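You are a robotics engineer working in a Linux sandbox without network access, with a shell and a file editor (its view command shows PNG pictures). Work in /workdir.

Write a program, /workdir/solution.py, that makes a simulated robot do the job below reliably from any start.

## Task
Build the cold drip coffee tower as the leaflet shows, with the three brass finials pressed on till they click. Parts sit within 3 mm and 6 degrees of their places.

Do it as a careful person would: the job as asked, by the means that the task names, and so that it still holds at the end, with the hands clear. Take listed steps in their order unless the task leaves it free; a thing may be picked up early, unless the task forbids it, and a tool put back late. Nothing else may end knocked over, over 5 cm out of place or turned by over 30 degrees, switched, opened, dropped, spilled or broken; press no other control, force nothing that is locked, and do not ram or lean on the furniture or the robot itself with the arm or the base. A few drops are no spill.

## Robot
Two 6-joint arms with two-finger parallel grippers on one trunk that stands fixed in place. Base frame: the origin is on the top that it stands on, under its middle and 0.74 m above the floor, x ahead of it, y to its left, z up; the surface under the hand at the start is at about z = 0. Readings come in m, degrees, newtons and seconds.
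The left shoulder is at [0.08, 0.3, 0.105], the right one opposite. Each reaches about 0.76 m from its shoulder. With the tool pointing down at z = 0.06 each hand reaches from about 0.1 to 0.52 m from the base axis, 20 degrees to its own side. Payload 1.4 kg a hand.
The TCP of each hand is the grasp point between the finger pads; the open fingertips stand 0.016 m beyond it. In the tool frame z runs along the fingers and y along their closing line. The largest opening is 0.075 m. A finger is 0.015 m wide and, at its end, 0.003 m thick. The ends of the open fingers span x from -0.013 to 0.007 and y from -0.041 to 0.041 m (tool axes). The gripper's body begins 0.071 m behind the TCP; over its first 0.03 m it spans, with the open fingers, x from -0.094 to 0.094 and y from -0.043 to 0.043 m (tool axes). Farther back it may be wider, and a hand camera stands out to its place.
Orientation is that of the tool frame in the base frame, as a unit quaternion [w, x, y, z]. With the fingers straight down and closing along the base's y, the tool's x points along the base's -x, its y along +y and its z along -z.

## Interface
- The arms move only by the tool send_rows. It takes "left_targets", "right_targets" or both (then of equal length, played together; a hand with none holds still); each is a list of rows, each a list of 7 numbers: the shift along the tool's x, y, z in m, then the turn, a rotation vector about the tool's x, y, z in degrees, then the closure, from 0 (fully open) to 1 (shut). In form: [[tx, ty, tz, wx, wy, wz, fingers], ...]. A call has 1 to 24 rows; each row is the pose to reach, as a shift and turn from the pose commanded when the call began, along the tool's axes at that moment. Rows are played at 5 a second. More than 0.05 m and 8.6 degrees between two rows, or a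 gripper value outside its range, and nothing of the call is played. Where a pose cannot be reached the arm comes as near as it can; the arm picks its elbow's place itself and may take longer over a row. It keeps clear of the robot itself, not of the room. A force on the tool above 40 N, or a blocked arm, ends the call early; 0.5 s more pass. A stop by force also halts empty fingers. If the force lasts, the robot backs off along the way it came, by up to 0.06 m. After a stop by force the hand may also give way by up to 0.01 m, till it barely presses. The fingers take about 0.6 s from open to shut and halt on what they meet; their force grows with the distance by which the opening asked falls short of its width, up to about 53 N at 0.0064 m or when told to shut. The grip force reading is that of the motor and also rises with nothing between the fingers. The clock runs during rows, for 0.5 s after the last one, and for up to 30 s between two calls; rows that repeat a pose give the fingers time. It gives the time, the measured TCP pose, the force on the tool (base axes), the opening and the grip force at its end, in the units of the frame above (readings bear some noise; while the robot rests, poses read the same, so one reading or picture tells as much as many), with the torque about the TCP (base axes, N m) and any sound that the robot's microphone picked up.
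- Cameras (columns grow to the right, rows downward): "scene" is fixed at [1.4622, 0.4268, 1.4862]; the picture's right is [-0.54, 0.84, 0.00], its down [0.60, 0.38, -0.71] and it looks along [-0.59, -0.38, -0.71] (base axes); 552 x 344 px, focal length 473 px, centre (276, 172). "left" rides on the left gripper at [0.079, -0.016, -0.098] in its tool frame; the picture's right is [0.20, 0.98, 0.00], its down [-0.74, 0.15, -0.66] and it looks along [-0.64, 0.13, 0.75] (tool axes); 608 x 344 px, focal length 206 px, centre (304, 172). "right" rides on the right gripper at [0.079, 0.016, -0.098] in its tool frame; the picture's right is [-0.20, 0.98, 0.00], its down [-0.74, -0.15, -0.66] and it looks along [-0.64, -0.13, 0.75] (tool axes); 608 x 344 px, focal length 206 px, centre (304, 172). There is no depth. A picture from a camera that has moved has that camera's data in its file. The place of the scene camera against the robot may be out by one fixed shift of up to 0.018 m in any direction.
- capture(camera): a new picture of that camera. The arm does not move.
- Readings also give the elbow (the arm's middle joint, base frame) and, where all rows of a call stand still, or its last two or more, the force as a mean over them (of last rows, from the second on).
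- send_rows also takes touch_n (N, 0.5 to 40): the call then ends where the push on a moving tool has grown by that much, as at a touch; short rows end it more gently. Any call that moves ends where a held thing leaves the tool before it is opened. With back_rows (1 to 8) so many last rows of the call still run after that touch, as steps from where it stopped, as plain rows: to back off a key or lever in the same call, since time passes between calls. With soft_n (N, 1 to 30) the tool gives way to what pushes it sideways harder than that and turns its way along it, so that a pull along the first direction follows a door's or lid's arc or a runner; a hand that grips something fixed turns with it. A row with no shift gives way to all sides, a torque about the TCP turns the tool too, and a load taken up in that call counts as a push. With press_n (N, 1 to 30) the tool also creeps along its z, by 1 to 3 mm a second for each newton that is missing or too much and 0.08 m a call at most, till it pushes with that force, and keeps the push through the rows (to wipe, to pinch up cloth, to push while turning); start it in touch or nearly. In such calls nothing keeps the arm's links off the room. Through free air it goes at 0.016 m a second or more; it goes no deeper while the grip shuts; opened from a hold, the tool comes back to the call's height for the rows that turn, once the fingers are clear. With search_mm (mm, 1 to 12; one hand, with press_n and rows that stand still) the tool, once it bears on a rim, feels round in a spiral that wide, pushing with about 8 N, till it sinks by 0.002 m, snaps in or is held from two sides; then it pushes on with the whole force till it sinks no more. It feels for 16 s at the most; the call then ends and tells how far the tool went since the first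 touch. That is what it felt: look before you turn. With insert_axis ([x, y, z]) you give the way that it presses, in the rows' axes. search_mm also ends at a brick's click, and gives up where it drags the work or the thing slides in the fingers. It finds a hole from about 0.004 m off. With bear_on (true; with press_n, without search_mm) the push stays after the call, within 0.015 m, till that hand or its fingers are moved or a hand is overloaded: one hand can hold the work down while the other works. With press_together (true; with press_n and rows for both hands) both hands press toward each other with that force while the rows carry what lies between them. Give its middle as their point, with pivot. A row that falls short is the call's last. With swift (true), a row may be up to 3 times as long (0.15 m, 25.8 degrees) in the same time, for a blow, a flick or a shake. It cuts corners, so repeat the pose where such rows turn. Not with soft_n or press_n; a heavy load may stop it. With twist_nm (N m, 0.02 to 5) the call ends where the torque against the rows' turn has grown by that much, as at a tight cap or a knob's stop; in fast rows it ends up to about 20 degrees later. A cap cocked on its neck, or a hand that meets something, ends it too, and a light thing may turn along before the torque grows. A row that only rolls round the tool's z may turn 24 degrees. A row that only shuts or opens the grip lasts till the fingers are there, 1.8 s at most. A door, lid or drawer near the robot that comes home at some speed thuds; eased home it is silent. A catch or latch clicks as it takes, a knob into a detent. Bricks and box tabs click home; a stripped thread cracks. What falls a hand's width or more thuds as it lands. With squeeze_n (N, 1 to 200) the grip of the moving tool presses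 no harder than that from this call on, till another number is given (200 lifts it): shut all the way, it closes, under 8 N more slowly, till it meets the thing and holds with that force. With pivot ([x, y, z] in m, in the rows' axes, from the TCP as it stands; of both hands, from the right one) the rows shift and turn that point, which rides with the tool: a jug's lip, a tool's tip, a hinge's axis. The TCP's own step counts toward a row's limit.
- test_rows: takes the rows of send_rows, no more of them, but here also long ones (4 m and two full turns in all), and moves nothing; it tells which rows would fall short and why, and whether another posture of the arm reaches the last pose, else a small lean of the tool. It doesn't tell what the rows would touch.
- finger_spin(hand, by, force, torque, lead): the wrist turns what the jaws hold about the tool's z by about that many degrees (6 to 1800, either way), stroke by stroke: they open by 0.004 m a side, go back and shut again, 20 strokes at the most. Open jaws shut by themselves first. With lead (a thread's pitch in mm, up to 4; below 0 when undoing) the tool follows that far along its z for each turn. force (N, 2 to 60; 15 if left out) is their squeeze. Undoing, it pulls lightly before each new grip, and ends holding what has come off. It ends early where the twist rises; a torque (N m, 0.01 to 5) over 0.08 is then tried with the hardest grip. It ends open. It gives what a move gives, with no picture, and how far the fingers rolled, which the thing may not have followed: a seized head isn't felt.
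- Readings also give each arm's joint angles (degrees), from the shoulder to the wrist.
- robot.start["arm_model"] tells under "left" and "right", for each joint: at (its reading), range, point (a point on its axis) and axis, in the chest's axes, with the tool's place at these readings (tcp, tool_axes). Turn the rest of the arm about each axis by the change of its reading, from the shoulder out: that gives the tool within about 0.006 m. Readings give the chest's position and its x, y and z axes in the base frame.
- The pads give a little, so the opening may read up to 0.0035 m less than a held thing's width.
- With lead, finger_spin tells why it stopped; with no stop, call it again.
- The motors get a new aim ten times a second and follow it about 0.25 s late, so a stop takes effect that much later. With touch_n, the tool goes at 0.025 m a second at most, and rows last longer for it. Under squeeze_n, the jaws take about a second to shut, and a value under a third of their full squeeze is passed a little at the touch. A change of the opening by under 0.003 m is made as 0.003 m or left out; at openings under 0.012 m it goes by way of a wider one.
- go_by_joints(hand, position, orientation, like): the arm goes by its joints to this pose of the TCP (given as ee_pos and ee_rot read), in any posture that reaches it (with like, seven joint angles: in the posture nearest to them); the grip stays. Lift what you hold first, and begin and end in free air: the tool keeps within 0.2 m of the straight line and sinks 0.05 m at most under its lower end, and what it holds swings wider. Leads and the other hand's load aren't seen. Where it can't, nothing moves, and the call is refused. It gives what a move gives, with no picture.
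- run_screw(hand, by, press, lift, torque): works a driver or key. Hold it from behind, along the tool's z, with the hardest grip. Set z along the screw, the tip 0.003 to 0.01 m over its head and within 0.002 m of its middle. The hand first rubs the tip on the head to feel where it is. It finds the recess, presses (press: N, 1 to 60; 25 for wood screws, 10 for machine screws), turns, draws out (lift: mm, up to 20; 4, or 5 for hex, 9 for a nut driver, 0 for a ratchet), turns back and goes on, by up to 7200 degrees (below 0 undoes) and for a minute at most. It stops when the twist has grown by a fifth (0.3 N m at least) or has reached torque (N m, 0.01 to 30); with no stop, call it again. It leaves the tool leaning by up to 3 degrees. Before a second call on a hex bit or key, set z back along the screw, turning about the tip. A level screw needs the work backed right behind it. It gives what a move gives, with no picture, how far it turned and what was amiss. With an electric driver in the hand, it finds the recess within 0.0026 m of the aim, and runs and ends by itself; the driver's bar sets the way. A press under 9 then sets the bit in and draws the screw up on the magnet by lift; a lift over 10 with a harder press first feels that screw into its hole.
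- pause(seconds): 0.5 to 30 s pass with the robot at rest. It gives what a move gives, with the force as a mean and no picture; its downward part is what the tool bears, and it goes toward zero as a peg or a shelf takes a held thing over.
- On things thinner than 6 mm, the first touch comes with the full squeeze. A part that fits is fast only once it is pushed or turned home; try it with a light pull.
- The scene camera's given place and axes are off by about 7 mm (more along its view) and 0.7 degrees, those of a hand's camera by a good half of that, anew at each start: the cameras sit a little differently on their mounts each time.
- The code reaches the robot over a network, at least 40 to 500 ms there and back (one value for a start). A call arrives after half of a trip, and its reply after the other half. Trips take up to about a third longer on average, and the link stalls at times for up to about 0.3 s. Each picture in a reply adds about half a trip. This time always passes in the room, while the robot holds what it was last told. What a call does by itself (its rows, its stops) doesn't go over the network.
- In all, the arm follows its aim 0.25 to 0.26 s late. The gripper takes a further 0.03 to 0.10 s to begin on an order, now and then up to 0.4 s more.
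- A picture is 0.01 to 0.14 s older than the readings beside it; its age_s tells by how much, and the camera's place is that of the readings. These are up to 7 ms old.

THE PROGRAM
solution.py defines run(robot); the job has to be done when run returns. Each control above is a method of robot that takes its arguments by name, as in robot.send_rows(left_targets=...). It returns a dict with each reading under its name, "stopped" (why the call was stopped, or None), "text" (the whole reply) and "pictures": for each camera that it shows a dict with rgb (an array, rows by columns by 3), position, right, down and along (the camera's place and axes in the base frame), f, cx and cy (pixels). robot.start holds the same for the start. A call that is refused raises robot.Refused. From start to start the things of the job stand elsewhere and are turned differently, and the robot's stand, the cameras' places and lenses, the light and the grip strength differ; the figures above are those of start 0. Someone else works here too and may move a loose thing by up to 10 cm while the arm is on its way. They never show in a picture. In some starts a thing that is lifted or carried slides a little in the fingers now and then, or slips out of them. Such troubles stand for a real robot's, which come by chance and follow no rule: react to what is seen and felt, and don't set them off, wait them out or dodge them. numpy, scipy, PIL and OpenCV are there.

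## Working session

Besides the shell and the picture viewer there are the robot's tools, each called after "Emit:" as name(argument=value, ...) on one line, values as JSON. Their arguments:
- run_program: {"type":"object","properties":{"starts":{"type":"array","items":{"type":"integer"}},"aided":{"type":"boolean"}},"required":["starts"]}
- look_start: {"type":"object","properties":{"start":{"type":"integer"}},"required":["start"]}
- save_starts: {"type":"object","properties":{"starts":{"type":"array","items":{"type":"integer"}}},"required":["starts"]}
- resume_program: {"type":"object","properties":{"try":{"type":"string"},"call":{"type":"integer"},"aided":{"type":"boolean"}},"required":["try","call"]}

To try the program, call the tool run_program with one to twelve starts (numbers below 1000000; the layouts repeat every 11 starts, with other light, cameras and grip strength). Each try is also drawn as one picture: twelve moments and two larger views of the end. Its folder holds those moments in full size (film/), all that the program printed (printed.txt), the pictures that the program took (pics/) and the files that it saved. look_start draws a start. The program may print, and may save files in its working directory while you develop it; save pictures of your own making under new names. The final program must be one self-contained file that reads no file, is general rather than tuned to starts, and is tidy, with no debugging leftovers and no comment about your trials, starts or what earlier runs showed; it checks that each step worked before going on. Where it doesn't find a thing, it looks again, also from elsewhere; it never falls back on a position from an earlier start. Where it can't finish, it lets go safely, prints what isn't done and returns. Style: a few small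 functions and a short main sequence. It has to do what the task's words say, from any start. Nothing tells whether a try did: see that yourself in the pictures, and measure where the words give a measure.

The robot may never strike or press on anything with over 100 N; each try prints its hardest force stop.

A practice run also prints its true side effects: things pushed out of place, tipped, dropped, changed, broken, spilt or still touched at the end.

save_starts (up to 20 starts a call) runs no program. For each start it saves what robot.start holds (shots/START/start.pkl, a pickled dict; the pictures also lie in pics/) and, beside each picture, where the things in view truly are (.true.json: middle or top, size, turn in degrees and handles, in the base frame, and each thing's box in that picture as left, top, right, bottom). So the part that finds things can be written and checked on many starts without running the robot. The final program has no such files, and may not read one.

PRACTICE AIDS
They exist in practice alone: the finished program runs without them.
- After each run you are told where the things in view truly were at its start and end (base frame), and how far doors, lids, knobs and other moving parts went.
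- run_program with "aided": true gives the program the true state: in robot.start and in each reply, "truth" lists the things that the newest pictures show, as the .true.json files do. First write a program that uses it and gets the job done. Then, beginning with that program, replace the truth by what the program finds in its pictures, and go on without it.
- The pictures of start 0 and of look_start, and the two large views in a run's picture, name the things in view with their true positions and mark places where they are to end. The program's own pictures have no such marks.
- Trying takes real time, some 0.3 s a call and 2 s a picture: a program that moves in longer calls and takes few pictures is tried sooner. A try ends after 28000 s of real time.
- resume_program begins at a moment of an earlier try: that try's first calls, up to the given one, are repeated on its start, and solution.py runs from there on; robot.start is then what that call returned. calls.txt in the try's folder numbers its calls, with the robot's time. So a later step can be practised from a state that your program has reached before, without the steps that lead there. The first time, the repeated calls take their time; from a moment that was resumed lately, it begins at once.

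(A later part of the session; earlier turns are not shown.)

```bash
cd /workdir; wc -l src/*; cat src/p1_frames.py src/p2_shapes.py src/p3_belief.py
```

```text
  154 src/p1_frames.py
  172 src/p2_shapes.py
  200 src/p3_belief.py
  227 src/p4_vision.py
  195 src/p5_scene.py
   99 src/p6_motion.py
  207 src/p7_finding.py
  357 src/p8_skills.py
  143 src/p9_main.py
 1754 total
"""Builds the cold drip coffee tower with the right hand while the left hand's camera looks on.

The parts are known by their shapes. Their outlines are fitted to the hand cameras' pictures, and one
Kalman filter keeps the places of all parts together with the errors of the arms and cameras.
Lengths are in metres and angles in degrees unless a name or comment says otherwise.
"""
import collections
import contextlib
import functools
import itertools

import cv2
import numpy as np
from numpy.linalg import inv, norm
from scipy.spatial import ConvexHull
from scipy.spatial.transform import Rotation

MM = 0.001
RANDOM = np.random.default_rng(0)


class Trouble(Exception):
    """A step did not work."""


class Unreachable(Trouble):
    """The arm cannot get there, and has not moved."""


# ---------------------------------------------------------------- frames

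def shift(x=0.0, y=0.0, z=0.0):
    """Shifted frame, or a stack of them."""
    frame = np.zeros(np.shape(x + y + z) + (4, 4)) + np.eye(4)
    frame[..., 0, 3], frame[..., 1, 3], frame[..., 2, 3] = x, y, z
    return frame


def turn(axis, angle):
    """Frame, or stack of frames, turned about 'x', 'y' or 'z'."""
    i, j = {'x': (1, 2), 'y': (2, 0), 'z': (0, 1)}[axis]
    frame = np.zeros(np.shape(angle) + (4, 4)) + np.eye(4)
    frame[..., i, i] = frame[..., j, j] = np.cos(np.radians(angle))
    frame[..., j, i] = np.sin(np.radians(angle))
    frame[..., i, j] = -frame[..., j, i]
    return frame


def from_twist(twist):
    """Frame of a shift and a rotation vector in radians."""
    frame = shift(*twist[:3])
    frame[:3, :3] = cv2.Rodrigues(np.array(twist[3:], float))[0]
    return frame


def to_twist(frame):
    return np.r_[frame[:3, 3], Rotation.from_matrix(frame[:3, :3]).as_rotvec()]


def adjoint(frame):
    """Takes a small twist about a frame to the same twist about the origin."""
    matrix = np.kron(np.eye(2), frame[:3, :3])
    matrix[:3, 3:] = np.cross(frame[:3, 3], frame[:3, :3].T).T
    return matrix


def carry(frame, points):
    return points @ np.swapaxes(frame[..., :3, :3], -1, -2) + frame[..., None, :3, 3]


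def unit(vectors):
    return vectors / (norm(vectors, axis=-1, keepdims=True) + 1e-12)


def lean(frame):
    """Angle between a frame's z axis and the vertical."""
    return np.degrees(np.arccos(np.clip(frame[2, 2], -1, 1)))


def apart(frame, goal):
    """One length for how far a frame is shifted and turned from another."""
    off = inv(goal) @ frame
    return max(norm(off[:3, 3] * [1, 1, 0.7]), 0.04 * norm(to_twist(off)[3:]))


def spread(across, up, tilt, spin):
    """Standard deviations of a twist, from millimetres and degrees."""
    return np.r_[across * MM, across * MM, up * MM, np.radians([tilt, tilt, spin])]


def pointing(heading, tilt):
    """Tool tilted from straight down toward a heading, jaws level and the camera on the low side."""
    return turn('z', heading) @ turn('y', 180 - tilt)


# ---------------------------------------------------------------- kinematics

JOINTS = [('z', shift(0.06, -0.3, 0.105)), ('y', shift(x=0.02)), ('y', shift(z=0.264)),
          ('y', shift(-0.06, 0, 0.245)), ('x', shift(z=0.074)), ('y', shift())]
SHOULDER = JOINTS[0][1][:2, 3]
FLANGE = turn('x', -90) @ shift(0.044, 0, 0.1664)
LIMITS = np.array([[-148, -88, 2, -88, 12, -118], [173, 118, 175, 88, 168, 118]])
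STIFFNESS = np.radians([80, 80, 80, 10, 10, 10])  # N m per degree
MIRROR = {'right': np.eye(4), 'left': np.diag([1.0, -1, 1, 1])}


def forward(hand, joints):
    """Frames of the six links and of the tool, for one posture or a stack of them."""
    frames = [np.eye(4)]
    for (axis, offset), angle in zip(JOINTS, np.asarray(joints).T):
        frames.append(frames[-1] @ offset @ turn(axis, angle))
    return [MIRROR[hand] @ frame @ MIRROR[hand] for frame in frames[1:] + [frames[-1] @ FLANGE]]


def inverse(hand, tool):
    """Elbow-up joint angles for a tool frame or a stack of them; NaN where there are none."""
    wrist = inv(JOINTS[0][1]) @ MIRROR[hand] @ tool @ MIRROR[hand] @ inv(FLANGE)
    heading = np.degrees(np.arctan2(wrist[..., 1, 3], wrist[..., 0, 3]))
    wrist = turn('z', -heading) @ wrist
    pitch = (np.arctan2(wrist[..., 0, 1], wrist[..., 2, 1]) + np.pi / 2) % (2 * np.pi) - np.pi / 2
    out = wrist[..., 0, 3] - 0.02 - 0.074 * np.sin(pitch)
    up = wrist[..., 2, 3] - 0.074 * np.cos(pitch)
    upper, fore = 0.264, np.hypot(0.06, 0.245)
    cosine = (out ** 2 + up ** 2 - upper ** 2 - fore ** 2) / (2 * upper * fore)
    bend = np.arccos(np.where(abs(cosine) < 0.98, cosine, np.nan))
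    shoulder = np.arctan2(out, up) - np.arctan2(fore * np.sin(bend), upper + fore * np.cos(bend))
    elbow = bend + np.arctan2(0.06, 0.245)
    return np.degrees(np.stack([np.radians(heading), shoulder, elbow, pitch - shoulder - elbow,
                                np.arccos(np.clip(wrist[..., 1, 1], -1, 1)),
                                np.arctan2(wrist[..., 1, 0], -wrist[..., 1, 2])], -1))


def overhang(joints):
    """How far the wrist stands out from the shoulder's axis."""
    upper, fore, wrist = np.radians(np.moveaxis(np.cumsum(joints[..., 1:4], axis=-1), -1, 0))
    return 0.02 + 0.264 * np.sin(upper) + 0.245 * np.sin(fore) - 0.06 * np.cos(fore) + 0.074 * np.sin(wrist)


def joint_twists(hand, frames):
    """The twist about the origin that one radian of each joint gives the tool, as columns."""
    axes = np.array([frame[:3, 'xyz'.index(axis)] * (1 if axis == 'y' else MIRROR[hand][1, 1])
                     for (axis, _), frame in zip(JOINTS, frames)])
    return np.c_[np.cross([frame[:3, 3] for frame in frames[:6]], axes), axes].T


def gravity_torques(hand, joints):
    frames = forward(hand, joints)
    twists, at = joint_twists(hand, frames), [frame[:3, 3] for frame in frames]
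    masses = [(2, 1.4, (at[1] + at[2]) / 2), (3, 1.0, (at[2] + at[3]) / 2), (4, 0.85, at[4]),
              (6, 0.8, (frames[6] @ [-0.04, 0, -0.1, 1])[:3])]
    return sum((np.arange(6) < moved_by) * (np.array([0, 0, -1, -y, x, 0]) @ twists) * 9.81 * mass
               for moved_by, mass, (x, y, _) in masses)


# ---------------------------------------------------------------- shapes

class Piece:
    """A convex solid of one material."""

    def __init__(self, material, points):
        hull = ConvexHull(points)
        self.material, self.facets, self.corners = material, hull.equations, points[hull.vertices]
        self.planes = self.facets[np.unique(self.facets.round(6), axis=0, return_index=True)[1]]
        self.triangles = points[hull.simplices]
        self.middle = (points.min(0) + points.max(0)) / 2
        self.radius = norm(points - self.middle, axis=1).max()
        self.thickness = max((-(self.corners @ self.planes[:, :3].T + self.planes[:, 3]).min(0)).min(), 0.002)
        facet, corner = np.nonzero(hull.neighbors > np.arange(len(self.facets))[:, None])
        self.sides = np.stack([facet, hull.neighbors[facet, corner]])
        self.ends = np.stack([points[hull.simplices[facet, (corner + k) % 3]] for k in (1, 2)])

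    def outline(self, eye):
        """Ends of the edges that bound the piece as seen from the eye, and a point inside each."""
        facing = self.facets @ np.r_[eye, 1] > 0
        start, end = self.ends[:, facing[self.sides[0]] != facing[self.sides[1]]]
        return start, end, self.corners.mean(0) + 0 * start

    def entry(self, eye, rays):
        """How far along each unit ray the piece is met; infinity where it is missed."""
        depth = np.full(len(rays), np.inf)
        along = rays @ (self.middle - eye)
        near = (along > -self.radius) & (norm(self.middle - eye) ** 2 - along ** 2 < self.radius ** 2)
        if near.any():
            rate = rays[near] @ self.planes[:, :3].T + 1e-12
            cut = -(self.planes @ np.r_[eye, 1]) / rate
            enter, leave = np.where(rate < 0, cut, 0).max(1), np.where(rate > 0, cut, np.inf).min(1)
            depth[near] = np.where((0 < enter) & (enter < leave), enter, np.inf)
        return depth

    def scatter(self, count):
        return (RANDOM.dirichlet(np.ones(3), (len(self.triangles), count // len(self.triangles) + 1))
                @ self.triangles).reshape(-1, 3)

    def distance(self, points):
        """Never more than the distance of each point from the piece; below zero inside."""
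        return (points @ self.planes[:, :3].T + self.planes[:, 3]).max(-1)


class Rim:
    """The edge of a round hole in a top face, with the material outside it."""

    def __init__(self, material, radius, z, x=0.0, y=0.0, thickness=0.006):
        self.material, self.thickness, self.middle = material, thickness, np.array([x, y, z])
        self.corners = ring(radius, z) + [x, y, 0]

    def outline(self, eye):
        start = self.corners if unit(eye - self.middle)[2] > 0.25 else self.corners[:0]
        return start, np.roll(start, 1, 0), 2 * start - self.middle


class Shape:
    """Convex pieces, the rims of their holes, and dots all over their surface."""

    def __init__(self, pieces, rims=(), spacing=0.008):
        self.pieces, self.rims = pieces, list(rims)
        self.corners = np.concatenate([piece.corners for piece in pieces])
        self.low, self.high = self.corners.min(0), self.corners.max(0)
        self.middle = (self.low + self.high) / 2
        self.radius = norm(self.corners - self.middle, axis=1).max()
        shares = np.linspace(0, 1, 30)[:, None, None]
        dots = [self.corners] + [(piece.ends[0] + shares * (piece.ends[1] - piece.ends[0])).reshape(-1, 3)
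                                 for piece in pieces]
        dots = np.concatenate(dots + [piece.scatter(3000) for piece in pieces])
        self.dots = dots[np.unique((dots - self.low) // spacing, axis=0, return_index=True)[1]]

    def box_distance(self, points):
        return norm(np.maximum(abs(points - self.middle) - (self.high - self.low) / 2, 0), axis=-1)

    def distance(self, points):
        """Never more than the distance of each point from the shape; rough beyond 0.03, below zero inside."""
        distance = self.box_distance(points)
        near = distance < 0.03
        if near.any():
            exact = np.min([piece.distance(points[near]) for piece in self.pieces], axis=0)
            distance[near] = np.where(distance[near] > 0, np.maximum(exact, distance[near]), exact)
        return distance


def ring(radius, z, sides=32):
    angles = np.arange(sides) * 2 * np.pi / sides
    return np.c_[radius * np.cos(angles), radius * np.sin(angles), np.full(sides, z)]


def lathe(material, *profile):
    """A turned piece from (radius, height) pairs in millimetres."""
    sides = 32 if max(radius for radius, _ in profile) > 12 else 20
    return Piece(material, np.concatenate([ring(radius, z, sides) for radius, z in profile]) * MM)


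def block(material, *boxes):
    """The hull of boxes, each given as ranges of x, y and z in millimetres."""
    return Piece(material, np.array([c for box in boxes for c in itertools.product(*box)], float) * MM)


def plate(corner, middle, *layers):
    """A rounded triangle with a hole in each corner and a wide one in the middle, in layers of material and heights."""
    arcs = [hole @ turn('z', angle) @ shift(x=corner) for hole in HOLES for angle in range(-60, 61, 24)]
    pieces = [Piece(material, np.array([[*arc[:2, 3], z] for arc in arcs for z in heights])) for material, *heights in layers]
    top = layers[-1][-1]
    return Shape(pieces, [Rim('walnut', 0.0058, top, *hole[:2, 3]) for hole in HOLES] + [Rim('walnut', middle, top)])


@functools.lru_cache(maxsize=None)
def jaws(opening):
    """Both fingers in the tool's frame."""
    pieces = []
    for side in (-1, 1):
        tip, neck, shoulder, root = [(x, side * (opening / 2 / MM + np.array(y)), (z,)) for x, y, z in FINGER]
        pieces += [block('hand', tip, neck), block('hand', neck, shoulder, root)]
    return Shape(pieces, spacing=0.007)


def limb(*balls):
    """The hull of balls, each given as x, y, z and radius in millimetres."""
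    sphere = unit(np.array([c for c in itertools.product((-1, 0, 1), repeat=3) if any(c)], float))
    return Piece('hand', np.concatenate([np.array(ball[:3]) + ball[3] * sphere for ball in balls]) * MM)


def hinge(half_width, *discs):
    """The hull of level cylinders, each given as x, z and radius in millimetres."""
    return Piece('hand', np.concatenate([ring(radius, y, 12)[:, [0, 2, 1]] + [x, 0, z]
                                         for x, z, radius in discs for y in (-half_width, half_width)]) * MM)


FINGER = [((-4.3, 6.3), (0, 3), 16), ((-22.7, 6.1), (0, 6.3), -6.5), ((-53, 6.3), (4.3, 22.9), -47.5),
          ((-72.2, 5), (4.5, 24.5), -54.4)]
HOLES = [turn('z', angle) @ shift(x=0.067) for angle in (0, 120, 240)]
SHAPES = {
    'base': plate(0.0277, 0.042, ('rubber', 0, 0.006), ('walnut', 0.006, 0.024)),
    'shelf': plate(0.0215, 0.0205, ('walnut', 0, 0.012)),
    'rack': Shape([block('oak', ((-99, 99), (-73, 73), (0, 22)))]),
    'leaflet': Shape([block('paper', ((-1, 0), (-208, 208), (0,)), ((-145, -144), (-208, 208), (269,))),
                      block('faint', ((-195, -5), (-204, 204), (0,)), ((-148,), (-204, 204), (262,)))], spacing=0.03),
    'drip dish': Shape([lathe('faint', (40.5, 0), (40.5, 15.5)), lathe('steel', (40.5, 15.5), (40.5, 16))]),
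    'carafe': Shape([lathe('glass', (31, 0), (35, 4.5), (35, 54.7), (22.7, 77.6)),
                     lathe('glass', (22.7, 77.6), (22.9, 88))]),
    'funnel': Shape([lathe('faint', (15.5, 0), (19, 8.2)), lathe('white', (26, 8.2), (26, 24))]),
    'pale post': Shape([lathe('brass', (5, 0), (5, 14)), lathe('oak', (9, 14), (9, 139)),
                        lathe('brass', (5, 139), (5, 162), (3, 165))]),
    'coffee cylinder': Shape([lathe('glass', (19.5, 0), (19.5, 20)), lathe('glass', (28, 20), (28, 95))]),
    'filter': Shape([lathe('faint', (24.5, 0), (24.5, 4)), lathe('steel', (24.5, 4), (24.5, 4.5)),
                     lathe('faint', (2, 4.5), (2, 48.5)), lathe('black', (6, 48.5), (6, 62))]),
    'spreader': Shape([lathe('faint', (23, 0), (24.3, 5.6)), lathe('red', (28, 5.6), (28, 19))]),
    'dark post': Shape([lathe('ebony', (9, 0), (9, 115)), lathe('brass', (5, 115), (5, 134), (3, 137))]),
    'finial': Shape([lathe('brass', (9.7, 0), (10.5, 18), (9.4, 22), (5.5, 26), (2, 27.2))]),
    'globe': Shape([lathe('glass', (19.6, 0), (19.6, 16)),
                    lathe('glass', (22, 16), (32.5, 24), (38.9, 34), (41.5, 47.7), (40, 58), (36.1, 70), (24.2, 84.7)),
                    lathe('glass', (24.2, 84.7), (24.3, 98))]),
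    'lid': Shape([lathe('black', (20, 0), (21.8, 2), (21.8, 6)), lathe('black', (27, 6), (27, 17))],
                 [Rim('black', 0.004, 0.017)]),
    'needle': Shape([lathe('steel', (0.5, 0), (2.9, 7), (2.9, 104)), lathe('brass', (9.6, 104), (9.6, 119), (5, 122))]),
}
# The right arm's links, each with the number of the frame that it rides on.
LINKS = [
    (1, Shape([hinge(46, (0, 0, 36), (0, 264, 36))], spacing=0.02)),
    (2, Shape([hinge(50, (0, 0, 38), (-72, 0, 22), (-60, 20, 30)), hinge(40, (-60, 20, 32), (-60, 245, 35))], spacing=0.015)),
    (3, Shape([limb((0, 0, 0, 44), (-60, 0, 74, 44)), limb((-60, 0, 74, 40), (0, 0, 74, 40))], spacing=0.02)),
    (6, Shape([block('hand', ((-92, 4), (-62, 62), (-88, -56))), limb((-44, 0, -100, 34), (-44, 0, -170, 34))],
              spacing=0.012)),
    (6, Shape([limb((87, 18, -107, 21)), limb((87, 18, -112, 9), (-15, 0, -125, 12))], spacing=0.01)),
]
POLE = Shape([lathe('hand', (52, 0), (52, 65)), lathe('hand', (24, 65), (24, 900))], spacing=0.1)
STAND = Shape([block('hand', ((22, 102), (-402, -198), (0, 8))), limb((60, -300, 0, 52), (60, -300, 100, 56))],
              spacing=0.1)


# ---------------------------------------------------------------- what is believed

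class Belief:
    """Mean and covariance of everything that is estimated. As a parent of things it stands for the room."""

    def __init__(self, size=250):
        self.mean, self.cov, self.used = np.zeros(size), np.zeros((size, size)), 0
        self.pose, self.jacobian = np.eye(4), np.zeros((6, size))

    def claim(self, sigma):
        slot = slice(self.used, self.used + len(sigma))
        self.used = slot.stop
        self.forget(slot, sigma)
        return slot

    def forget(self, slot, sigma, keep=0.0):
        """Keeps a share of the entries' values and lets them relax toward the given spread."""
        keep = keep + np.zeros(len(sigma))
        self.mean[slot] *= keep
        self.cov[slot] *= keep[:, None]
        self.cov[:, slot] *= keep
        self.loosen(slot, sigma * np.sqrt(1 - keep ** 2))

    def loosen(self, slot, sigma):
        self.cov[slot, slot] += np.diag(np.square(sigma))

    def measure(self, effect, miss, sigma):
        gain = self.cov @ effect.T @ inv(effect @ self.cov @ effect.T + np.eye(len(miss)) * sigma ** 2)
        self.mean, self.cov = self.mean + gain @ miss, self.cov - gain @ effect @ self.cov


class Thing:
    """A rigid thing that rides on its parent, off by an estimated twist. It has no parent until it is found."""

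    def __init__(self, belief, kind):
        self.belief, self.kind, self.shape = belief, kind, SHAPES.get(kind)
        self.slot, self.parent, self.built = belief.claim(np.zeros(6)), None, None
        self.hints = []  # poses that it has had before it was taken or lost

    def put(self, parent, pose, sigma, pivot=None):
        """Starts the estimate afresh. The spread is taken about the pivot, an upright frame by default."""
        pivot = shift(*pose[:3, 3]) if pivot is None else pivot
        self.parent, self.pivot, self.rest = parent, inv(parent.pose) @ pivot, inv(pivot) @ pose
        self.belief.forget(self.slot, sigma)

    def loosen(self, sigma):
        self.belief.loosen(self.slot, sigma)

    def loosen_along(self, step):
        step = np.r_[step @ (self.parent.pose @ self.pivot)[:3, :3], 0, 0, 0]
        self.belief.cov[self.slot, self.slot] += np.outer(step, step)

    def lose(self):
        self.hints, self.parent = [self.pose] + self.hints[-1:], None

    @property
    def root(self):
        return self.parent.root if isinstance(self.parent, Thing) else self

    @property
    def known(self):
        return self.root.parent is not None

    @property
    def anchor(self):
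        return self.parent.pose @ self.pivot @ from_twist(self.belief.mean[self.slot])

    @property
    def pose(self):
        return self.anchor @ self.rest

    @property
    def middle(self):
        return carry(self.pose, self.shape.middle[None])[0]

    @property
    def jacobian(self):
        """The thing's twist about the origin for a change in each entry of the belief."""
        jacobian, axes = self.parent.jacobian.copy(), self.parent.pose @ self.pivot
        axes[:3, 3] = self.anchor[:3, 3]
        jacobian[:, self.slot] = adjoint(axes)
        return jacobian


class Mast:
    """The bearer of the fixed camera."""
    RANGE = 3.0

    def __init__(self, belief, picture):
        self.camera, self.lens, self.table_colour = Thing(belief, 'camera'), belief.claim([0.009, 1.0, 1.0]), None
        pose = np.r_[np.transpose([picture[key] for key in ('right', 'down', 'along', 'position')]), [[0, 0, 0, 1]]]
        self.camera.put(belief, pose, spread(11, 11, 0.5, 0.5))


class Arm:
    """An arm whose tool is truly off its readings: as if each joint had a fixed error, a sag and some play,
    and the stand were shifted so as to make up for these in the starting posture."""
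    RANGE = 0.45  # up to here its camera is trusted in a search
    OFFSET = np.array([0, 0, 0.5, 2.5, 0, 0])
    FIXED = np.r_[0.5, 0.8, 1.0, 2.8, 0.8, 1.6,  0, 0.1, 0.2, 0.5, 1.0, 0.1,  0, 0.3, 0, 0.1, 0.5, 0.3]
    PLAY = np.array([0.35, 0.3, 0.25, 0.3, 0.45, 0.45])
    MOUNT = shift(0.079, 0.016, -0.098) @ turn('z', 101.54) @ turn('x', -41.03)

    def __init__(self, belief, hand, reply):
        self.belief, self.hand, self.joints, self.cached = belief, hand, None, (None, None)
        self.errors = belief.claim(np.r_[self.FIXED, self.PLAY])
        self.stand = belief.claim(spread(20, 12, 0.6, 0))
        self.lens = belief.claim([0.009, 1.0, 1.0])
        self.camera, self.fingers = Thing(belief, 'camera'), Thing(belief, 'fingers')
        self.read(reply)
        belief.measure((adjoint(shift(*-self.pose[:3, 3])) @ self.jacobian)[:3],
                       (forward(hand, self.joints)[6] - self.pose)[:3, 3], 0.002)
        self.camera.put(self, self.pose @ MIRROR[hand] @ self.MOUNT @ np.diag([MIRROR[hand][1, 1], 1, 1, 1]),
                        spread(3.5, 3.5, 0.4, 0.4))
        self.fingers.put(self, self.pose, np.zeros(6))
        self.command, self.closure, self.way = self.joints, 0.0, np.zeros(6)
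        self.table_colour, self.load = None, None

    def read(self, reply):
        joints = np.array(reply[self.hand + '_joint angles'])[[0, 1, 3, 4, 5, 6]]
        if self.joints is not None:
            travel = abs(joints - self.joints)
            self.belief.forget(slice(self.errors.stop - 6, self.errors.stop), self.PLAY,
                               np.exp(-travel / 8 - 0.06 * (travel.max() > 0.15)))
        self.reply, self.joints, self.opening = reply, joints, reply[self.hand + '_opening']
        self.terms, self.fingers.shape = self.error_terms(joints), jaws(round(self.opening, 4))

    def error_terms(self, joints):
        load = gravity_torques(self.hand, joints)
        return np.hstack([np.diag(term) for term in (np.ones(6), load, np.tanh(load / 0.1), np.ones(6))])

    def reading_for(self, joints):
        """What the joints will read when they truly stand at these angles."""
        terms = self.error_terms(joints - self.true_joints + self.joints)
        terms[:, -6:] *= np.exp(-abs(joints - self.true_joints) / 8)
        return joints - self.OFFSET - terms @ self.belief.mean[self.errors]

    @property
    def true_joints(self):
        return self.joints + self.OFFSET + self.terms @ self.belief.mean[self.errors]

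    @property
    def base(self):
        return shift(0.005, 0, -0.002) @ turn('y', -0.6) @ from_twist(self.belief.mean[self.stand])

    def frames(self, joints):
        base = self.base
        return [base @ frame for frame in forward(self.hand, joints)]

    def reach(self, tool):
        """True joint angles for a tool frame or a stack of them; NaN where there are none."""
        return inverse(self.hand, inv(self.base) @ tool)

    def headroom(self, joints):
        """How many degrees true postures keep from the joints' limits, and from the wrist's lock."""
        readings = joints - self.true_joints + self.joints
        return np.nan_to_num(np.minimum(readings - LIMITS[0], LIMITS[1] - readings).min(-1), nan=-90)

    def relieved(self, tools, pivots):
        """Tool frames, tipped up about pivot frames as far as the limit of the wrist's pitch demands."""
        for _ in range(5):
            joints = np.nan_to_num(self.reach(tools))
            excess = np.maximum((joints - self.true_joints + self.joints)[..., 3] + 2.5 - LIMITS[1, 3], 0)
            about = shift(*np.moveaxis(pivots[..., :3, 3], -1, 0)) @ turn('z', joints[..., 0] * MIRROR[self.hand][1, 1])
            tools = about @ turn('y', -0.55 * excess) @ inv(about) @ tools
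        return tools

    @property
    def links(self):
        key = np.r_[self.true_joints, self.belief.mean[self.stand]].tobytes()
        if key != self.cached[0]:
            self.cached = key, self.frames(self.true_joints)
        return self.cached[1]

    @property
    def pose(self):
        return self.links[-1]

    @property
    def jacobian(self):
        jacobian = self.belief.jacobian.copy()
        jacobian[:, self.errors] = np.radians(joint_twists(self.hand, self.links)) @ self.terms
        jacobian[:, self.stand] = np.eye(6)
        return jacobian

    def physical(self, joints):
        """The angles that the links really take, on the unshifted stand, to bring the tool where it is believed."""
        real = inverse(self.hand, self.frames(joints)[6])
        return np.where((abs(real - joints) < 45).all(-1, keepdims=True), real, joints)

    def bodies(self, real, carried=()):
        """Shapes and frames of the links at their real angles, and of things that ride on the tool."""
        frames = forward(self.hand, real)
        return ([(shape, frames[number] @ MIRROR[self.hand]) for number, shape in LINKS]
                + [(shape, frames[6] @ grip) for shape, grip in carried])

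    def camera_at(self, tools):
        return tools @ inv(self.pose) @ self.camera.pose
```

```bash
cd /workdir; cat src/p4_vision.py src/p5_scene.py
```

```text
# ---------------------------------------------------------------- seeing

# Mean and spread of log(red / green), log(blue / green) and log(brightness), each against the table's.
COLOURS = {
    'faint': ((0, 0, 0), (0.04, 0.04, 0.35)),
    'walnut': ((0.38, -0.32, -0.3), (0.07, 0.09, 0.45)),
    'oak': ((0.33, -0.47, -0.25), (0.06, 0.09, 0.45)),
    'ebony': ((0.32, -0.32, -1.35), (0.09, 0.13, 0.35)),
    'brass': ((0.38, -1.05, -0.6), (0.13, 0.33, 0.65)),
    'red': ((0.9, -0.15, -0.5), (0.25, 0.15, 0.5)),
    'white': ((0.12, -0.15, 0.25), (0.05, 0.06, 0.3)),
    'paper': ((0.135, -0.155, 0.45), (0.025, 0.025, 0.13)),
    'steel': ((0.10, -0.08, 0.0), (0.05, 0.06, 0.6)),
    'black': ((0.09, -0.06, -1.0), (0.07, 0.07, 0.55)),
    'rubber': ((0.04, 0.02, -1.4), (0.08, 0.08, 0.45)),
    'hand': ((0.11, -0.09, -1.1), (0.08, 0.08, 0.5)),
    'glass': ((-0.05, -0.07, -0.1), (0.06, 0.07, 0.35)),
}
MATERIALS = list(COLOURS)
SHADES, SHADE_SPREADS = np.array(list(COLOURS.values())).transpose(1, 0, 2)
GLASS, FAINT = MATERIALS.index('glass'), MATERIALS.index('faint')


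def sample(image, pixels):
    """Interpolated values of an image at any array of (column, row) places."""
    flat = pixels.reshape(-1, 2).astype(np.float32)
    grid = np.pad(flat, ((0, -len(flat) % 512 + 512), (0, 0))).reshape(-1, 512, 2)
    values = cv2.remap(image, grid, None, cv2.INTER_LINEAR, borderMode=cv2.BORDER_REPLICATE)
    return values.reshape(-1, 3)[:len(flat)].reshape(pixels.shape[:-1] + (3,))


def likeness(colour, material):
    return 1 / (1 + (np.square((colour - SHADES[material]) / SHADE_SPREADS[material]) @ np.full(3, 1 / 6)) ** 2)


def tint(colour):
    """Grows with each layer of glass in front of a colour; about 0 for the bare table."""
    return 0.21 - np.hypot(colour[..., 0] + 0.12, colour[..., 1] + 0.17)


def support(inner, outer, material):
    """From 0 to 1, how well two colours pass for a material's edge and whatever lies beyond it."""
    step = np.square(inner - outer) @ np.array([0.06, 0.06, 0.15]) ** -2
    step = np.where(material == GLASS, np.square(np.maximum(tint(inner) - tint(outer), 0) / 0.02), step)
    return step / (1 + step) * np.where(material == GLASS, 1, likeness(inner, material))


class View:
    """A picture from a hand's camera. It holds while the arms stand, or are recalled, as they were then."""

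    def __init__(self, scene, arm, picture):
        self.scene, self.arm, self.belief, self.picture = scene, arm, scene.belief, picture
        self.rgb = cv2.GaussianBlur(picture['rgb'].astype(np.float32), (0, 0), 0.7)
        self.readings = {each: each.reply for each in scene.arms.values()}
        self.size = np.array(self.rgb.shape[1::-1])
        if arm.table_colour is None:
            arm.table_colour = self.table_colour()
        logs = np.log((self.rgb + 8) / (arm.table_colour + 8)).astype(np.float32)
        self.colour = np.dstack([logs[..., 0] - logs[..., 1], logs[..., 2] - logs[..., 1], logs.mean(-1)])

    def recall(self):
        for arm, reply in self.readings.items():
            arm.read(reply)
        return self

    def table_colour(self):
        pixels, depth = self.project(np.mgrid[0.1:0.5:0.01, -0.6:0.4:0.01, 0:1].reshape(3, -1).T)
        rgb = sample(self.rgb, pixels[self.within(pixels, depth)])
        return np.median(rgb[(rgb[:, 2] > 1.08 * rgb[:, 0]) & (rgb[:, 2] > 70)], axis=0)

    @property
    def lens(self):
        zoom, *off = self.belief.mean[self.arm.lens]
        return self.picture['f'] * (1 + zoom), np.array([self.picture['cx'], self.picture['cy']]) - 0.5 + off

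    def project(self, points):
        focal, centre = self.lens
        local = carry(inv(self.arm.camera.pose), points)
        return centre + focal * local[..., :2] / np.maximum(local[..., 2:], 1e-3), local[..., 2]

    def within(self, pixels, depth, border=4):
        inside = abs(pixels - (self.size - 1) / 2) < (self.size - 1) / 2 - border
        return (depth > 0.02) & inside[..., 0] & inside[..., 1]

    def hits(self, pixels, solids):
        """For each piece that some pixel's ray meets: its owner, the piece and the distances."""
        (focal, centre), camera = self.lens, self.arm.camera.pose
        rays = unit(np.c_[(pixels - centre) / focal, np.ones(len(pixels))])
        for owner, shape, pose in solids:
            seen_from = inv(pose) @ camera
            eye, local = seen_from[:3, 3], rays @ seen_from[:3, :3].T
            if (local @ (shape.middle - eye)).max() ** 2 > norm(shape.middle - eye) ** 2 - shape.radius ** 2:
                for piece in shape.pieces:
                    yield owner, piece, piece.entry(eye, local)

    def contour(self, thing, spacing=3.5):
        """Points on the thing's visible outline: place, pixel, outward normal, material, room inside."""
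        pose, camera, focal = thing.pose, self.arm.camera.pose, self.lens[0]
        eye, found = (inv(pose) @ camera)[:3, 3], []
        for number, part in enumerate(thing.shape.pieces + thing.shape.rims):
            start, end, inside = part.outline(eye)
            lengths = focal * norm(unit(start - eye) - unit(end - eye), axis=1)
            places = np.arange(spacing / 2, lengths.sum(), spacing)
            edge = np.searchsorted(lengths.cumsum(), places)
            points = end[edge] + (start - end)[edge] * ((lengths.cumsum()[edge] - places) / lengths[edge])[:, None]
            normals = np.cross(start - eye, end - eye)[edge]
            normals *= np.sign((normals * (eye - inside[edge])).sum(1, keepdims=True))
            found.append(np.c_[points, normals, np.tile([MATERIALS.index(part.material), part.thickness, number],
                                                        (len(edge), 1))])
        found = np.concatenate(found)
        points = carry(pose, found[:, :3])
        pixels, depth = self.project(points)
        normals = unit((found[:, 3:6] @ pose[:3, :3].T @ camera[:3, :3])[:, :2])
        material, room = found[:, 6].astype(int), found[:, 7] * focal / np.maximum(depth, 0.02) / 2
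        keep = self.within(pixels, depth) & (material != FAINT)
        if keep.any():
            keep[keep] = self.unhidden(thing, found[keep, 8], material[keep], pixels[keep], normals[keep],
                                       norm(points[keep] - camera[:3, 3], axis=1))
        return points[keep], pixels[keep], normals[keep], material[keep], room[keep]

    def unhidden(self, thing, number, material, pixels, normals, distance):
        """Leaves out what is covered, and edges that have their own material beyond them."""
        probes = np.concatenate([pixels + step * normals for step in (0, -3, 3)])
        keep, on_rim = np.ones(len(pixels), bool), number >= len(thing.shape.pieces)
        for owner, piece, depth in self.hits(probes, self.scene.solids()):
            at, inside, beyond = depth.reshape(3, -1)
            own = owner is thing and number == thing.shape.pieces.index(piece)
            blends = (material == MATERIALS.index(piece.material)) & ~on_rim & np.isfinite(beyond)
            covers = (at < distance - 0.0007) | (np.minimum(inside, beyond) < distance - 0.012)
            keep &= own | ~(blends | covers & (piece.material != 'glass' or (material == GLASS) & (owner is not thing)))
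        return keep

    def unknowns(self, thing):
        """Independent ways, one standard deviation each, in which the belief may be wrong about this sight."""
        apart = adjoint(inv(thing.anchor)) @ (thing.jacobian - self.arm.camera.jacobian)
        effect = np.r_[apart * np.r_[1, 1, 1, 0.1, 0.1, 0.1][:, None], np.eye(len(self.belief.mean))[self.arm.lens] * MM]
        variance, axes = np.linalg.eigh(effect @ self.belief.cov @ effect.T)
        keep = variance > 1e-13
        return self.belief.cov @ effect.T @ axes[:, keep] / np.sqrt(variance[keep])

    def motion(self, thing, points, ways):
        """How far each point's pixel moves for each of the ways."""
        camera, focal = self.arm.camera.pose, self.lens[0]
        twists = adjoint(inv(camera)) @ (thing.jacobian - self.arm.camera.jacobian) @ ways
        local = carry(inv(camera), points)
        speed = twists[:3] + np.cross(twists[3:].T, local[:, None]).transpose(0, 2, 1)
        slope, lens = (local[:, :2] / local[:, 2:])[..., None], ways[self.arm.lens]
        return focal * ((speed[:, :2] - slope * speed[:, 2:]) / local[:, 2:, None] + slope * lens[0]) + lens[1:]

    def backing(self, pixels, normals, material, room, reach):
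        inner = sample(self.colour, pixels - np.clip(room, 0.5, reach)[:, None] * normals)
        return support(inner, sample(self.colour, pixels + reach * normals), material)

    def rough_fit(self, thing, ways):
        """Searches the ways by random trials of shrinking spread for the best backed outline."""
        points, pixels, normals, material, room = self.contour(thing)
        pick = RANDOM.permutation(len(points))[:110]
        motion = self.motion(thing, points[pick], ways)
        variance, axes = np.linalg.eigh(np.einsum('nik,nil->kl', motion, motion) / len(pick))
        scale, axes = np.sqrt(variance[variance > 0.4]), axes[:, variance > 0.4]
        if not len(scale):
            return np.zeros(ways.shape[1])
        count = int(np.clip(60 * np.prod(1 + scale / 2), 150, 5000))
        trials = RANDOM.normal(size=(count, len(scale))) * RANDOM.uniform(0.5, 1.7, (count, 1))
        for reach in [np.clip(scale.max() * share, 2, 6) for share in (0.5, 0.35, 0.2)] + [2, 1.5]:
            moved = pixels[pick] + (motion @ axes @ trials.T).transpose(2, 0, 1)
            backing = self.backing(moved, normals[pick], material[pick], room[pick], reach).mean(1)
            best = trials[np.argsort(np.square(trials).sum(1) / 2 - backing * min(len(points), 150) * 0.7)[:25]]
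            jitter = RANDOM.normal(size=(300, len(scale))) * np.minimum(reach * 0.35 / scale, 0.5)
            trials = np.r_[best, np.tile(best, (12, 1)) + jitter]
        return axes @ best[0]

    def edges(self, pixels, normals, material, room, reach):
        """Offset of the likeliest edge along each normal, to a fraction of a pixel, and its backing."""
        steps = np.arange(-reach, reach + 0.01, 0.5)
        line = pixels + steps[:, None, None] * normals
        backing = self.backing(line, normals, material, room, 2)
        contrast = sample(self.rgb, line - np.clip(room, 0.5, 2)[:, None] * normals) - sample(self.rgb, line + 2 * normals)
        slope = ((sample(self.rgb, line - normals / 2) - sample(self.rgb, line + normals / 2)) * unit(contrast)).sum(-1)
        best = (backing * np.sqrt(np.maximum(slope, 0)) * np.exp(-0.3 * (steps[:, None] / reach) ** 2)).argmax(0)
        each, near = np.arange(len(best)), np.arange(-1.5, 1.51, 0.25)
        line = pixels + (steps[best] + near[:, None])[..., None] * normals
        slope = ((sample(self.rgb, line - normals / 2) - sample(self.rgb, line + normals / 2))
                 * contrast[best, each]).sum(-1)
        slope = np.maximum(slope - 0.5 * slope.max(0), 0) + 1e-9
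        return steps[best] + near @ slope / slope.sum(0), backing[best, each]

    def fit(self, thing, need=0.45, learn=True):
        """Fits the thing's outline and returns the share of it that was found, or None if it is out of sight.

        The belief takes the result only if that share is as high as needed.
        """
        if len(self.contour(thing)[0]) < 10:
            return None
        belief, prior, ways = self.belief, self.belief.mean.copy(), self.unknowns(thing)
        state, share = np.r_[self.rough_fit(thing, ways), 0], 0.0
        for reach, width in ((3, 1.2), (2, 0.7), (1.5, 0.5)):
            belief.mean = prior + ways @ state[:-1]
            points, pixels, normals, material, room = self.contour(thing)
            if len(points) < 10:
                belief.mean = prior
                return 0.0
            offset, backing = self.edges(pixels, normals, material, room, reach)
            rows = np.c_[np.einsum('ni,nik->nk', normals, self.motion(thing, points, ways)), np.full(len(points), 0.25)]
            wanted = offset + rows[:, :-1] @ state[:-1]
            for _ in range(4):
                miss = wanted - rows @ state
                weight = backing ** 2 / (1 + (miss / width) ** 2) / (0.35 ** 2 * (1 + len(points) / 30))
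                certainty = np.eye(len(state)) + rows.T @ (rows * weight[:, None])
                state = np.linalg.solve(certainty, rows.T @ (weight * wanted))
            share = np.mean((abs(wanted - rows @ state) < 0.8) & (backing > 0.35))
        belief.mean = prior
        if share >= need and learn:
            belief.mean = prior + ways @ state[:-1]
            belief.cov -= ways @ (np.eye(len(state)) - inv(certainty))[:-1, :-1] @ ways.T
        return share

    def follow(self, thing):
        """Fits a thing like fit(); where that goes badly, tries whether it has slid or been nudged."""
        share, before = self.fit(thing, learn=False), self.belief.cov.copy()
        if share is not None and share < 0.55:
            thing.loosen(spread(6, 6, 7, 3) if thing is self.arm.load else spread(7, 0, 0, 4))
            if (self.fit(thing, learn=False) or 0) < max(0.55, share + 0.2):
                self.belief.cov = before
        return self.fit(thing)


# ---------------------------------------------------------------- planning

KEEP_OUT = 0.032  # the arms refuse to come closer than this to the robot's other parts
LEVER = np.array([7, 7, 6, 4, 3, 2]) * MM  # about how far a degree of each joint moves the hand
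# What stands on the table, in groups that are sought together; and what stands in the rack, and where.
INVENTORY = [['base', 'shelf', 'shelf'], ['rack', 'leaflet'], ['drip dish', 'funnel', 'filter', 'spreader', 'lid'],
             ['carafe', 'coffee cylinder', 'globe']]
STOCK = [(kind, shift(x, y, z)) for kind, y, z in (('dark post', 0, 0.022), ('pale post', 0.05, 0.008), ('finial', -0.05, 0.022))
         for x in (-0.026, 0.024, 0.074)] + [('needle', shift(-0.074, 0, 0.004))]


class Scene:
    def __init__(self, robot):
        self.robot, self.belief, self.clicks, self.site = robot, Belief(), 0, None
        self.arms = {hand: Arm(self.belief, hand, robot.start) for hand in MIRROR}
        self.mast = Mast(self.belief, robot.start['pictures']['scene'])
        self.safe_height = 0.27  # above all that may stand where it is not believed to
        self.things = [Thing(self.belief, kind) for kinds in INVENTORY for kind in kinds]
        rack, = self.every('rack')
        rack.put(self.belief, np.eye(4), np.zeros(6))
        for kind, offset in STOCK:
            self.things.append(Thing(self.belief, kind))
            self.things[-1].put(rack, offset, spread(1.5, 1, 1, 0))
        rack.parent = None

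    def every(self, *kinds):
        return [thing for thing in self.things if thing.kind in kinds]

    def gap(self, thing, poses):
        """How far a thing would keep from all others in a pose, or in each of a stack of them."""
        return np.min([other.shape.distance(carry(inv(other.pose) @ poses, thing.shape.dots)).min(-1)
                       for other in self.things if other.known and other is not thing], axis=0)

    def solids(self):
        """Owner, shape and pose of all that is known to stand in the room."""
        solids = [(thing, thing.shape, thing.pose) for thing in self.things if thing.known]
        for arm in self.arms.values():
            solids += [(arm, shape, pose) for shape, pose in arm.bodies(arm.physical(arm.true_joints)) + [(STAND, MIRROR[arm.hand])]]
            solids.append((arm.fingers, arm.fingers.shape, arm.pose))
        return solids + [(None, POLE, np.eye(4))]


class Space:
    """The room as one arm meets it. What its tool carries may come as close as it likes to the things touched."""

    def __init__(self, scene, arm, touched=(), carried=None, expected=()):
        held = [(thing.shape, inv(arm.pose) @ thing.pose) for thing in (arm.fingers, arm.load) if thing]
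        self.arm, self.carried, self.safe_height = arm, carried or held, scene.safe_height
        solids = [solid for solid in scene.solids() if solid[0] not in (arm, arm.fingers, arm.load or arm)]
        solids += [(None, shape, pose) for shape, pose in expected]
        self.owners, self.touched = [owner for owner, _, _ in solids], touched
        self.obstacles = [(shape, inv(pose)) for _, shape, pose in solids]
        self.balls = np.array([[*carry(pose, shape.middle[None])[0], shape.radius] for _, shape, pose in solids])
        self.robot = np.array([owner not in scene.things for owner in self.owners])
        self.untouched = np.array([owner not in touched for owner in self.owners])

    def nearest(self, shape, pose, gap, which, more=()):
        """Lowers the gap, for a stack of poses of a shape, to its distance from some of the obstacles."""
        middle = carry(pose, shape.middle[None])
        near = (norm(middle - self.balls[:, :3], axis=2) < self.balls[:, 3] + shape.radius + gap[:, None]).any(0)
        for solid, into in [*itertools.compress(self.obstacles, near & which), *more]:
            close = solid.box_distance(carry(into, middle)[:, 0]) < shape.radius + np.maximum(gap, 0)
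            if close.any():
                gap[close] = np.minimum(gap[close], solid.distance(carry((into @ pose)[close], shape.dots)).min(1))
        return gap

    def gaps(self, joints):
        """For a stack of postures: the gap to the nearest thing (0.03 at most), and that to the table.

        The wrist also keeps away from the shoulder's axis, where the arm would swing round.
        """
        arm, real = self.arm, self.arm.physical(joints)
        bodies = arm.bodies(real, self.carried)
        gap = np.minimum(np.minimum(overhang(real), overhang(joints)) - 0.025, 0.03)
        for shape, pose in arm.bodies(real - arm.true_joints + arm.joints, self.carried):
            gap = self.nearest(shape, pose, gap + KEEP_OUT, self.robot) - KEEP_OUT
        own = [(STAND, MIRROR[arm.hand]), (bodies[0][0], inv(bodies[0][1]))]
        for number, (shape, pose) in enumerate(bodies):
            gap = self.nearest(shape, pose, gap, ~self.robot & (self.untouched | (number < len(LINKS))), own * (number > 1))
        return gap, np.min([carry(pose, shape.corners)[..., 2].min(1) for shape, pose in bodies[1:]], axis=0)

    def ease(self, tools):
        """How easily rows of tool frames are reached: 1 or more is ample, below 0 is impossible."""
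        joints = self.arm.reach(tools)
        ease = np.fmin(self.arm.headroom(joints) / 3, (overhang(joints) - 0.02) / 0.06).min(1)
        if (ease > 0).any():
            gap, height = self.gaps(joints[ease > 0].reshape(-1, 6))
            least = np.minimum(gap, np.where(height > 0.001, np.inf, height - 0.001)).reshape(-1, tools.shape[1]).min(1)
            ease[ease > 0] = np.minimum(ease[ease > 0], least / 0.015)
        return np.minimum(ease, 1) + 0.1 * np.minimum(ease, 2)

    def open_view(self, eye, target, spare, unless=()):
        """Whether nothing but the things named stands between the eye and what lies within spare of the target."""
        line = np.linspace(eye, target + unit(eye - target) * spare, 40)
        near = (norm(line[:, None] - self.balls[:, :3], axis=2) < self.balls[:, 3]).any(0)
        near &= [owner not in unless for owner in self.owners]
        return all(solid.distance(carry(into, line)).min() > 0.004
                   for solid, into in itertools.compress(self.obstacles, near))


def off_centre(cameras, target):
    """How far a point lies from the part of the picture that the fingers leave free; 1 is that part's border."""
    right, down, ahead = np.einsum('ni,nij->jn', unit(target - cameras[:, :3, 3]), cameras[:, :3, :3])
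    return np.hypot(right / 0.75, (down + 0.33) / 0.28) + 9 * (ahead < 0)


def between(start, end, step):
    return np.linspace(start, end, 2 + int(norm((end - start) * LEVER) / step))


def route(space, start, goal):
    """Postures to pass through, well clear of things and, away from the ends, above all loose parts."""
    ends = np.array([start, goal])
    (end_gaps, end_heights), end_places = space.gaps(ends), space.arm.frames(ends)[6][:, :2, 3]

    def free_part(line):
        gap, height = space.gaps(line)
        away = norm((line[:, None] - ends) * LEVER, axis=2)
        aside = norm(space.arm.frames(line)[6][:, None, :2, 3] - end_places, axis=2)
        free = ((gap > np.minimum(0.027 * care, (end_gaps + 0.2 * care * away).min(1) - 0.001))
                & (height > np.minimum(space.safe_height, (end_heights + 0.7 * care * aside).min(1) - 0.003)))
        return line[:len(line) if free.all() else free.argmin()]

    def passable(first, last):
        line = between(first, last, 0.015)
        return len(free_part(line[1::4])) == len(line[1::4]) and len(free_part(line)) == len(line)

    for care in (1, 0.6, 0.3):
        path = [start, goal] if passable(start, goal) else grow_trees(free_part, ends)
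        if path:
            break
    else:
        raise Unreachable('no free way for the arm')
    for _ in range(40 * (len(path) > 2)):
        first, last = np.sort(RANDOM.choice(len(path) - 1, 2, replace=len(path) < 3))
        cut = [path[i] + (path[i + 1] - path[i]) * np.clip(RANDOM.uniform(-0.4, 1.4), 0, 1) for i in (first, last)]
        if first < last and passable(*cut):
            path = path[:first + 1] + cut + path[last + 1:]
            path = path[:1] + [joints for before, joints in zip(path, path[1:]) if norm(joints - before) > 1e-6]
    return path


def grow_trees(free_part, ends):
    """Grows a random tree from each end until the two meet; each node is the path that leads to it."""
    low = np.maximum(ends.min(0) - [35, 50, 60, 40, 25, 25], LIMITS[0] + 8)
    high = np.minimum(ends.max(0) + [35, 15, 25, 30, 25, 25], LIMITS[1] - 5)
    trees = [[[ends[0]]], [[ends[1]]]]
    for attempt in range(250):
        aim = RANDOM.uniform(low, high)
        for side, length in ((attempt % 2, 12), (1 - attempt % 2, None)):
            nearest = min(trees[side], key=lambda path: norm((path[-1] - aim) * LEVER))
            line = between(nearest[-1], aim, 0.015)[1:]
            reached = free_part(line[:length])
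            if not len(reached):
                break
            trees[side].append(nearest + [reached[-1]])
            if length is None and len(reached) == len(line):
                return trees[0][-1] + trees[1][-1][-2::-1]
            aim = reached[-1]
    return None


def viewpoint(space, target, distance, slope, across=None, spare=0.05, unless=()):
    """A posture from which the camera sees the target from about that far and at about that slope.

    The line of sight is square to the direction across, if one is given.
    """
    arm, found = space.arm, []
    low, high = np.array([[-120, -70, 25, -70, 28, -105], [150 if arm.hand == 'right' else 105, 70, 155, 84, 152, 105]])

    def seeing(joints):
        tools = arm.frames(joints)[6]
        cameras = arm.camera_at(tools)
        sight, astray = target - cameras[:, :3, 3], off_centre(cameras, target)
        cost = (2 * abs(np.log(norm(sight, axis=1) / distance)) + astray ** 2
                + abs(np.degrees(np.arcsin(-unit(sight)[:, 2])) - slope) / 25
                + 0.6 * norm((joints - arm.true_joints) * LEVER, axis=1))
        if across is not None:
            cost += 1.5 * (unit(sight[:, :2]) @ unit(across[:2])) ** 2
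        order = np.argsort(cost)
        order = order[((astray < 0.9) & (np.minimum(tools[:, 2, 3], cameras[:, 2, 3] - 0.02) > space.safe_height))[order]]
        for first in range(0, min(len(order), 900), 60):
            gap, height = space.gaps(joints[order[first:first + 60]])
            for index in order[first:first + 60][(gap >= 0.025) & (height > space.safe_height)]:
                if space.open_view(cameras[index, :3, 3], target, spare, unless):
                    yield joints[index]

    for scatter in (None, 14, 9, 5):
        trials = RANDOM.choice(found, 4000) + RANDOM.normal(0, scatter, (4000, 6)) if found else RANDOM.uniform(low, high, (30000, 6))
        found = list(itertools.islice(seeing(np.clip([*found, *trials], low, high)), 12))
    if not found:
        raise Unreachable('no place to look from')
    return found[0]
```

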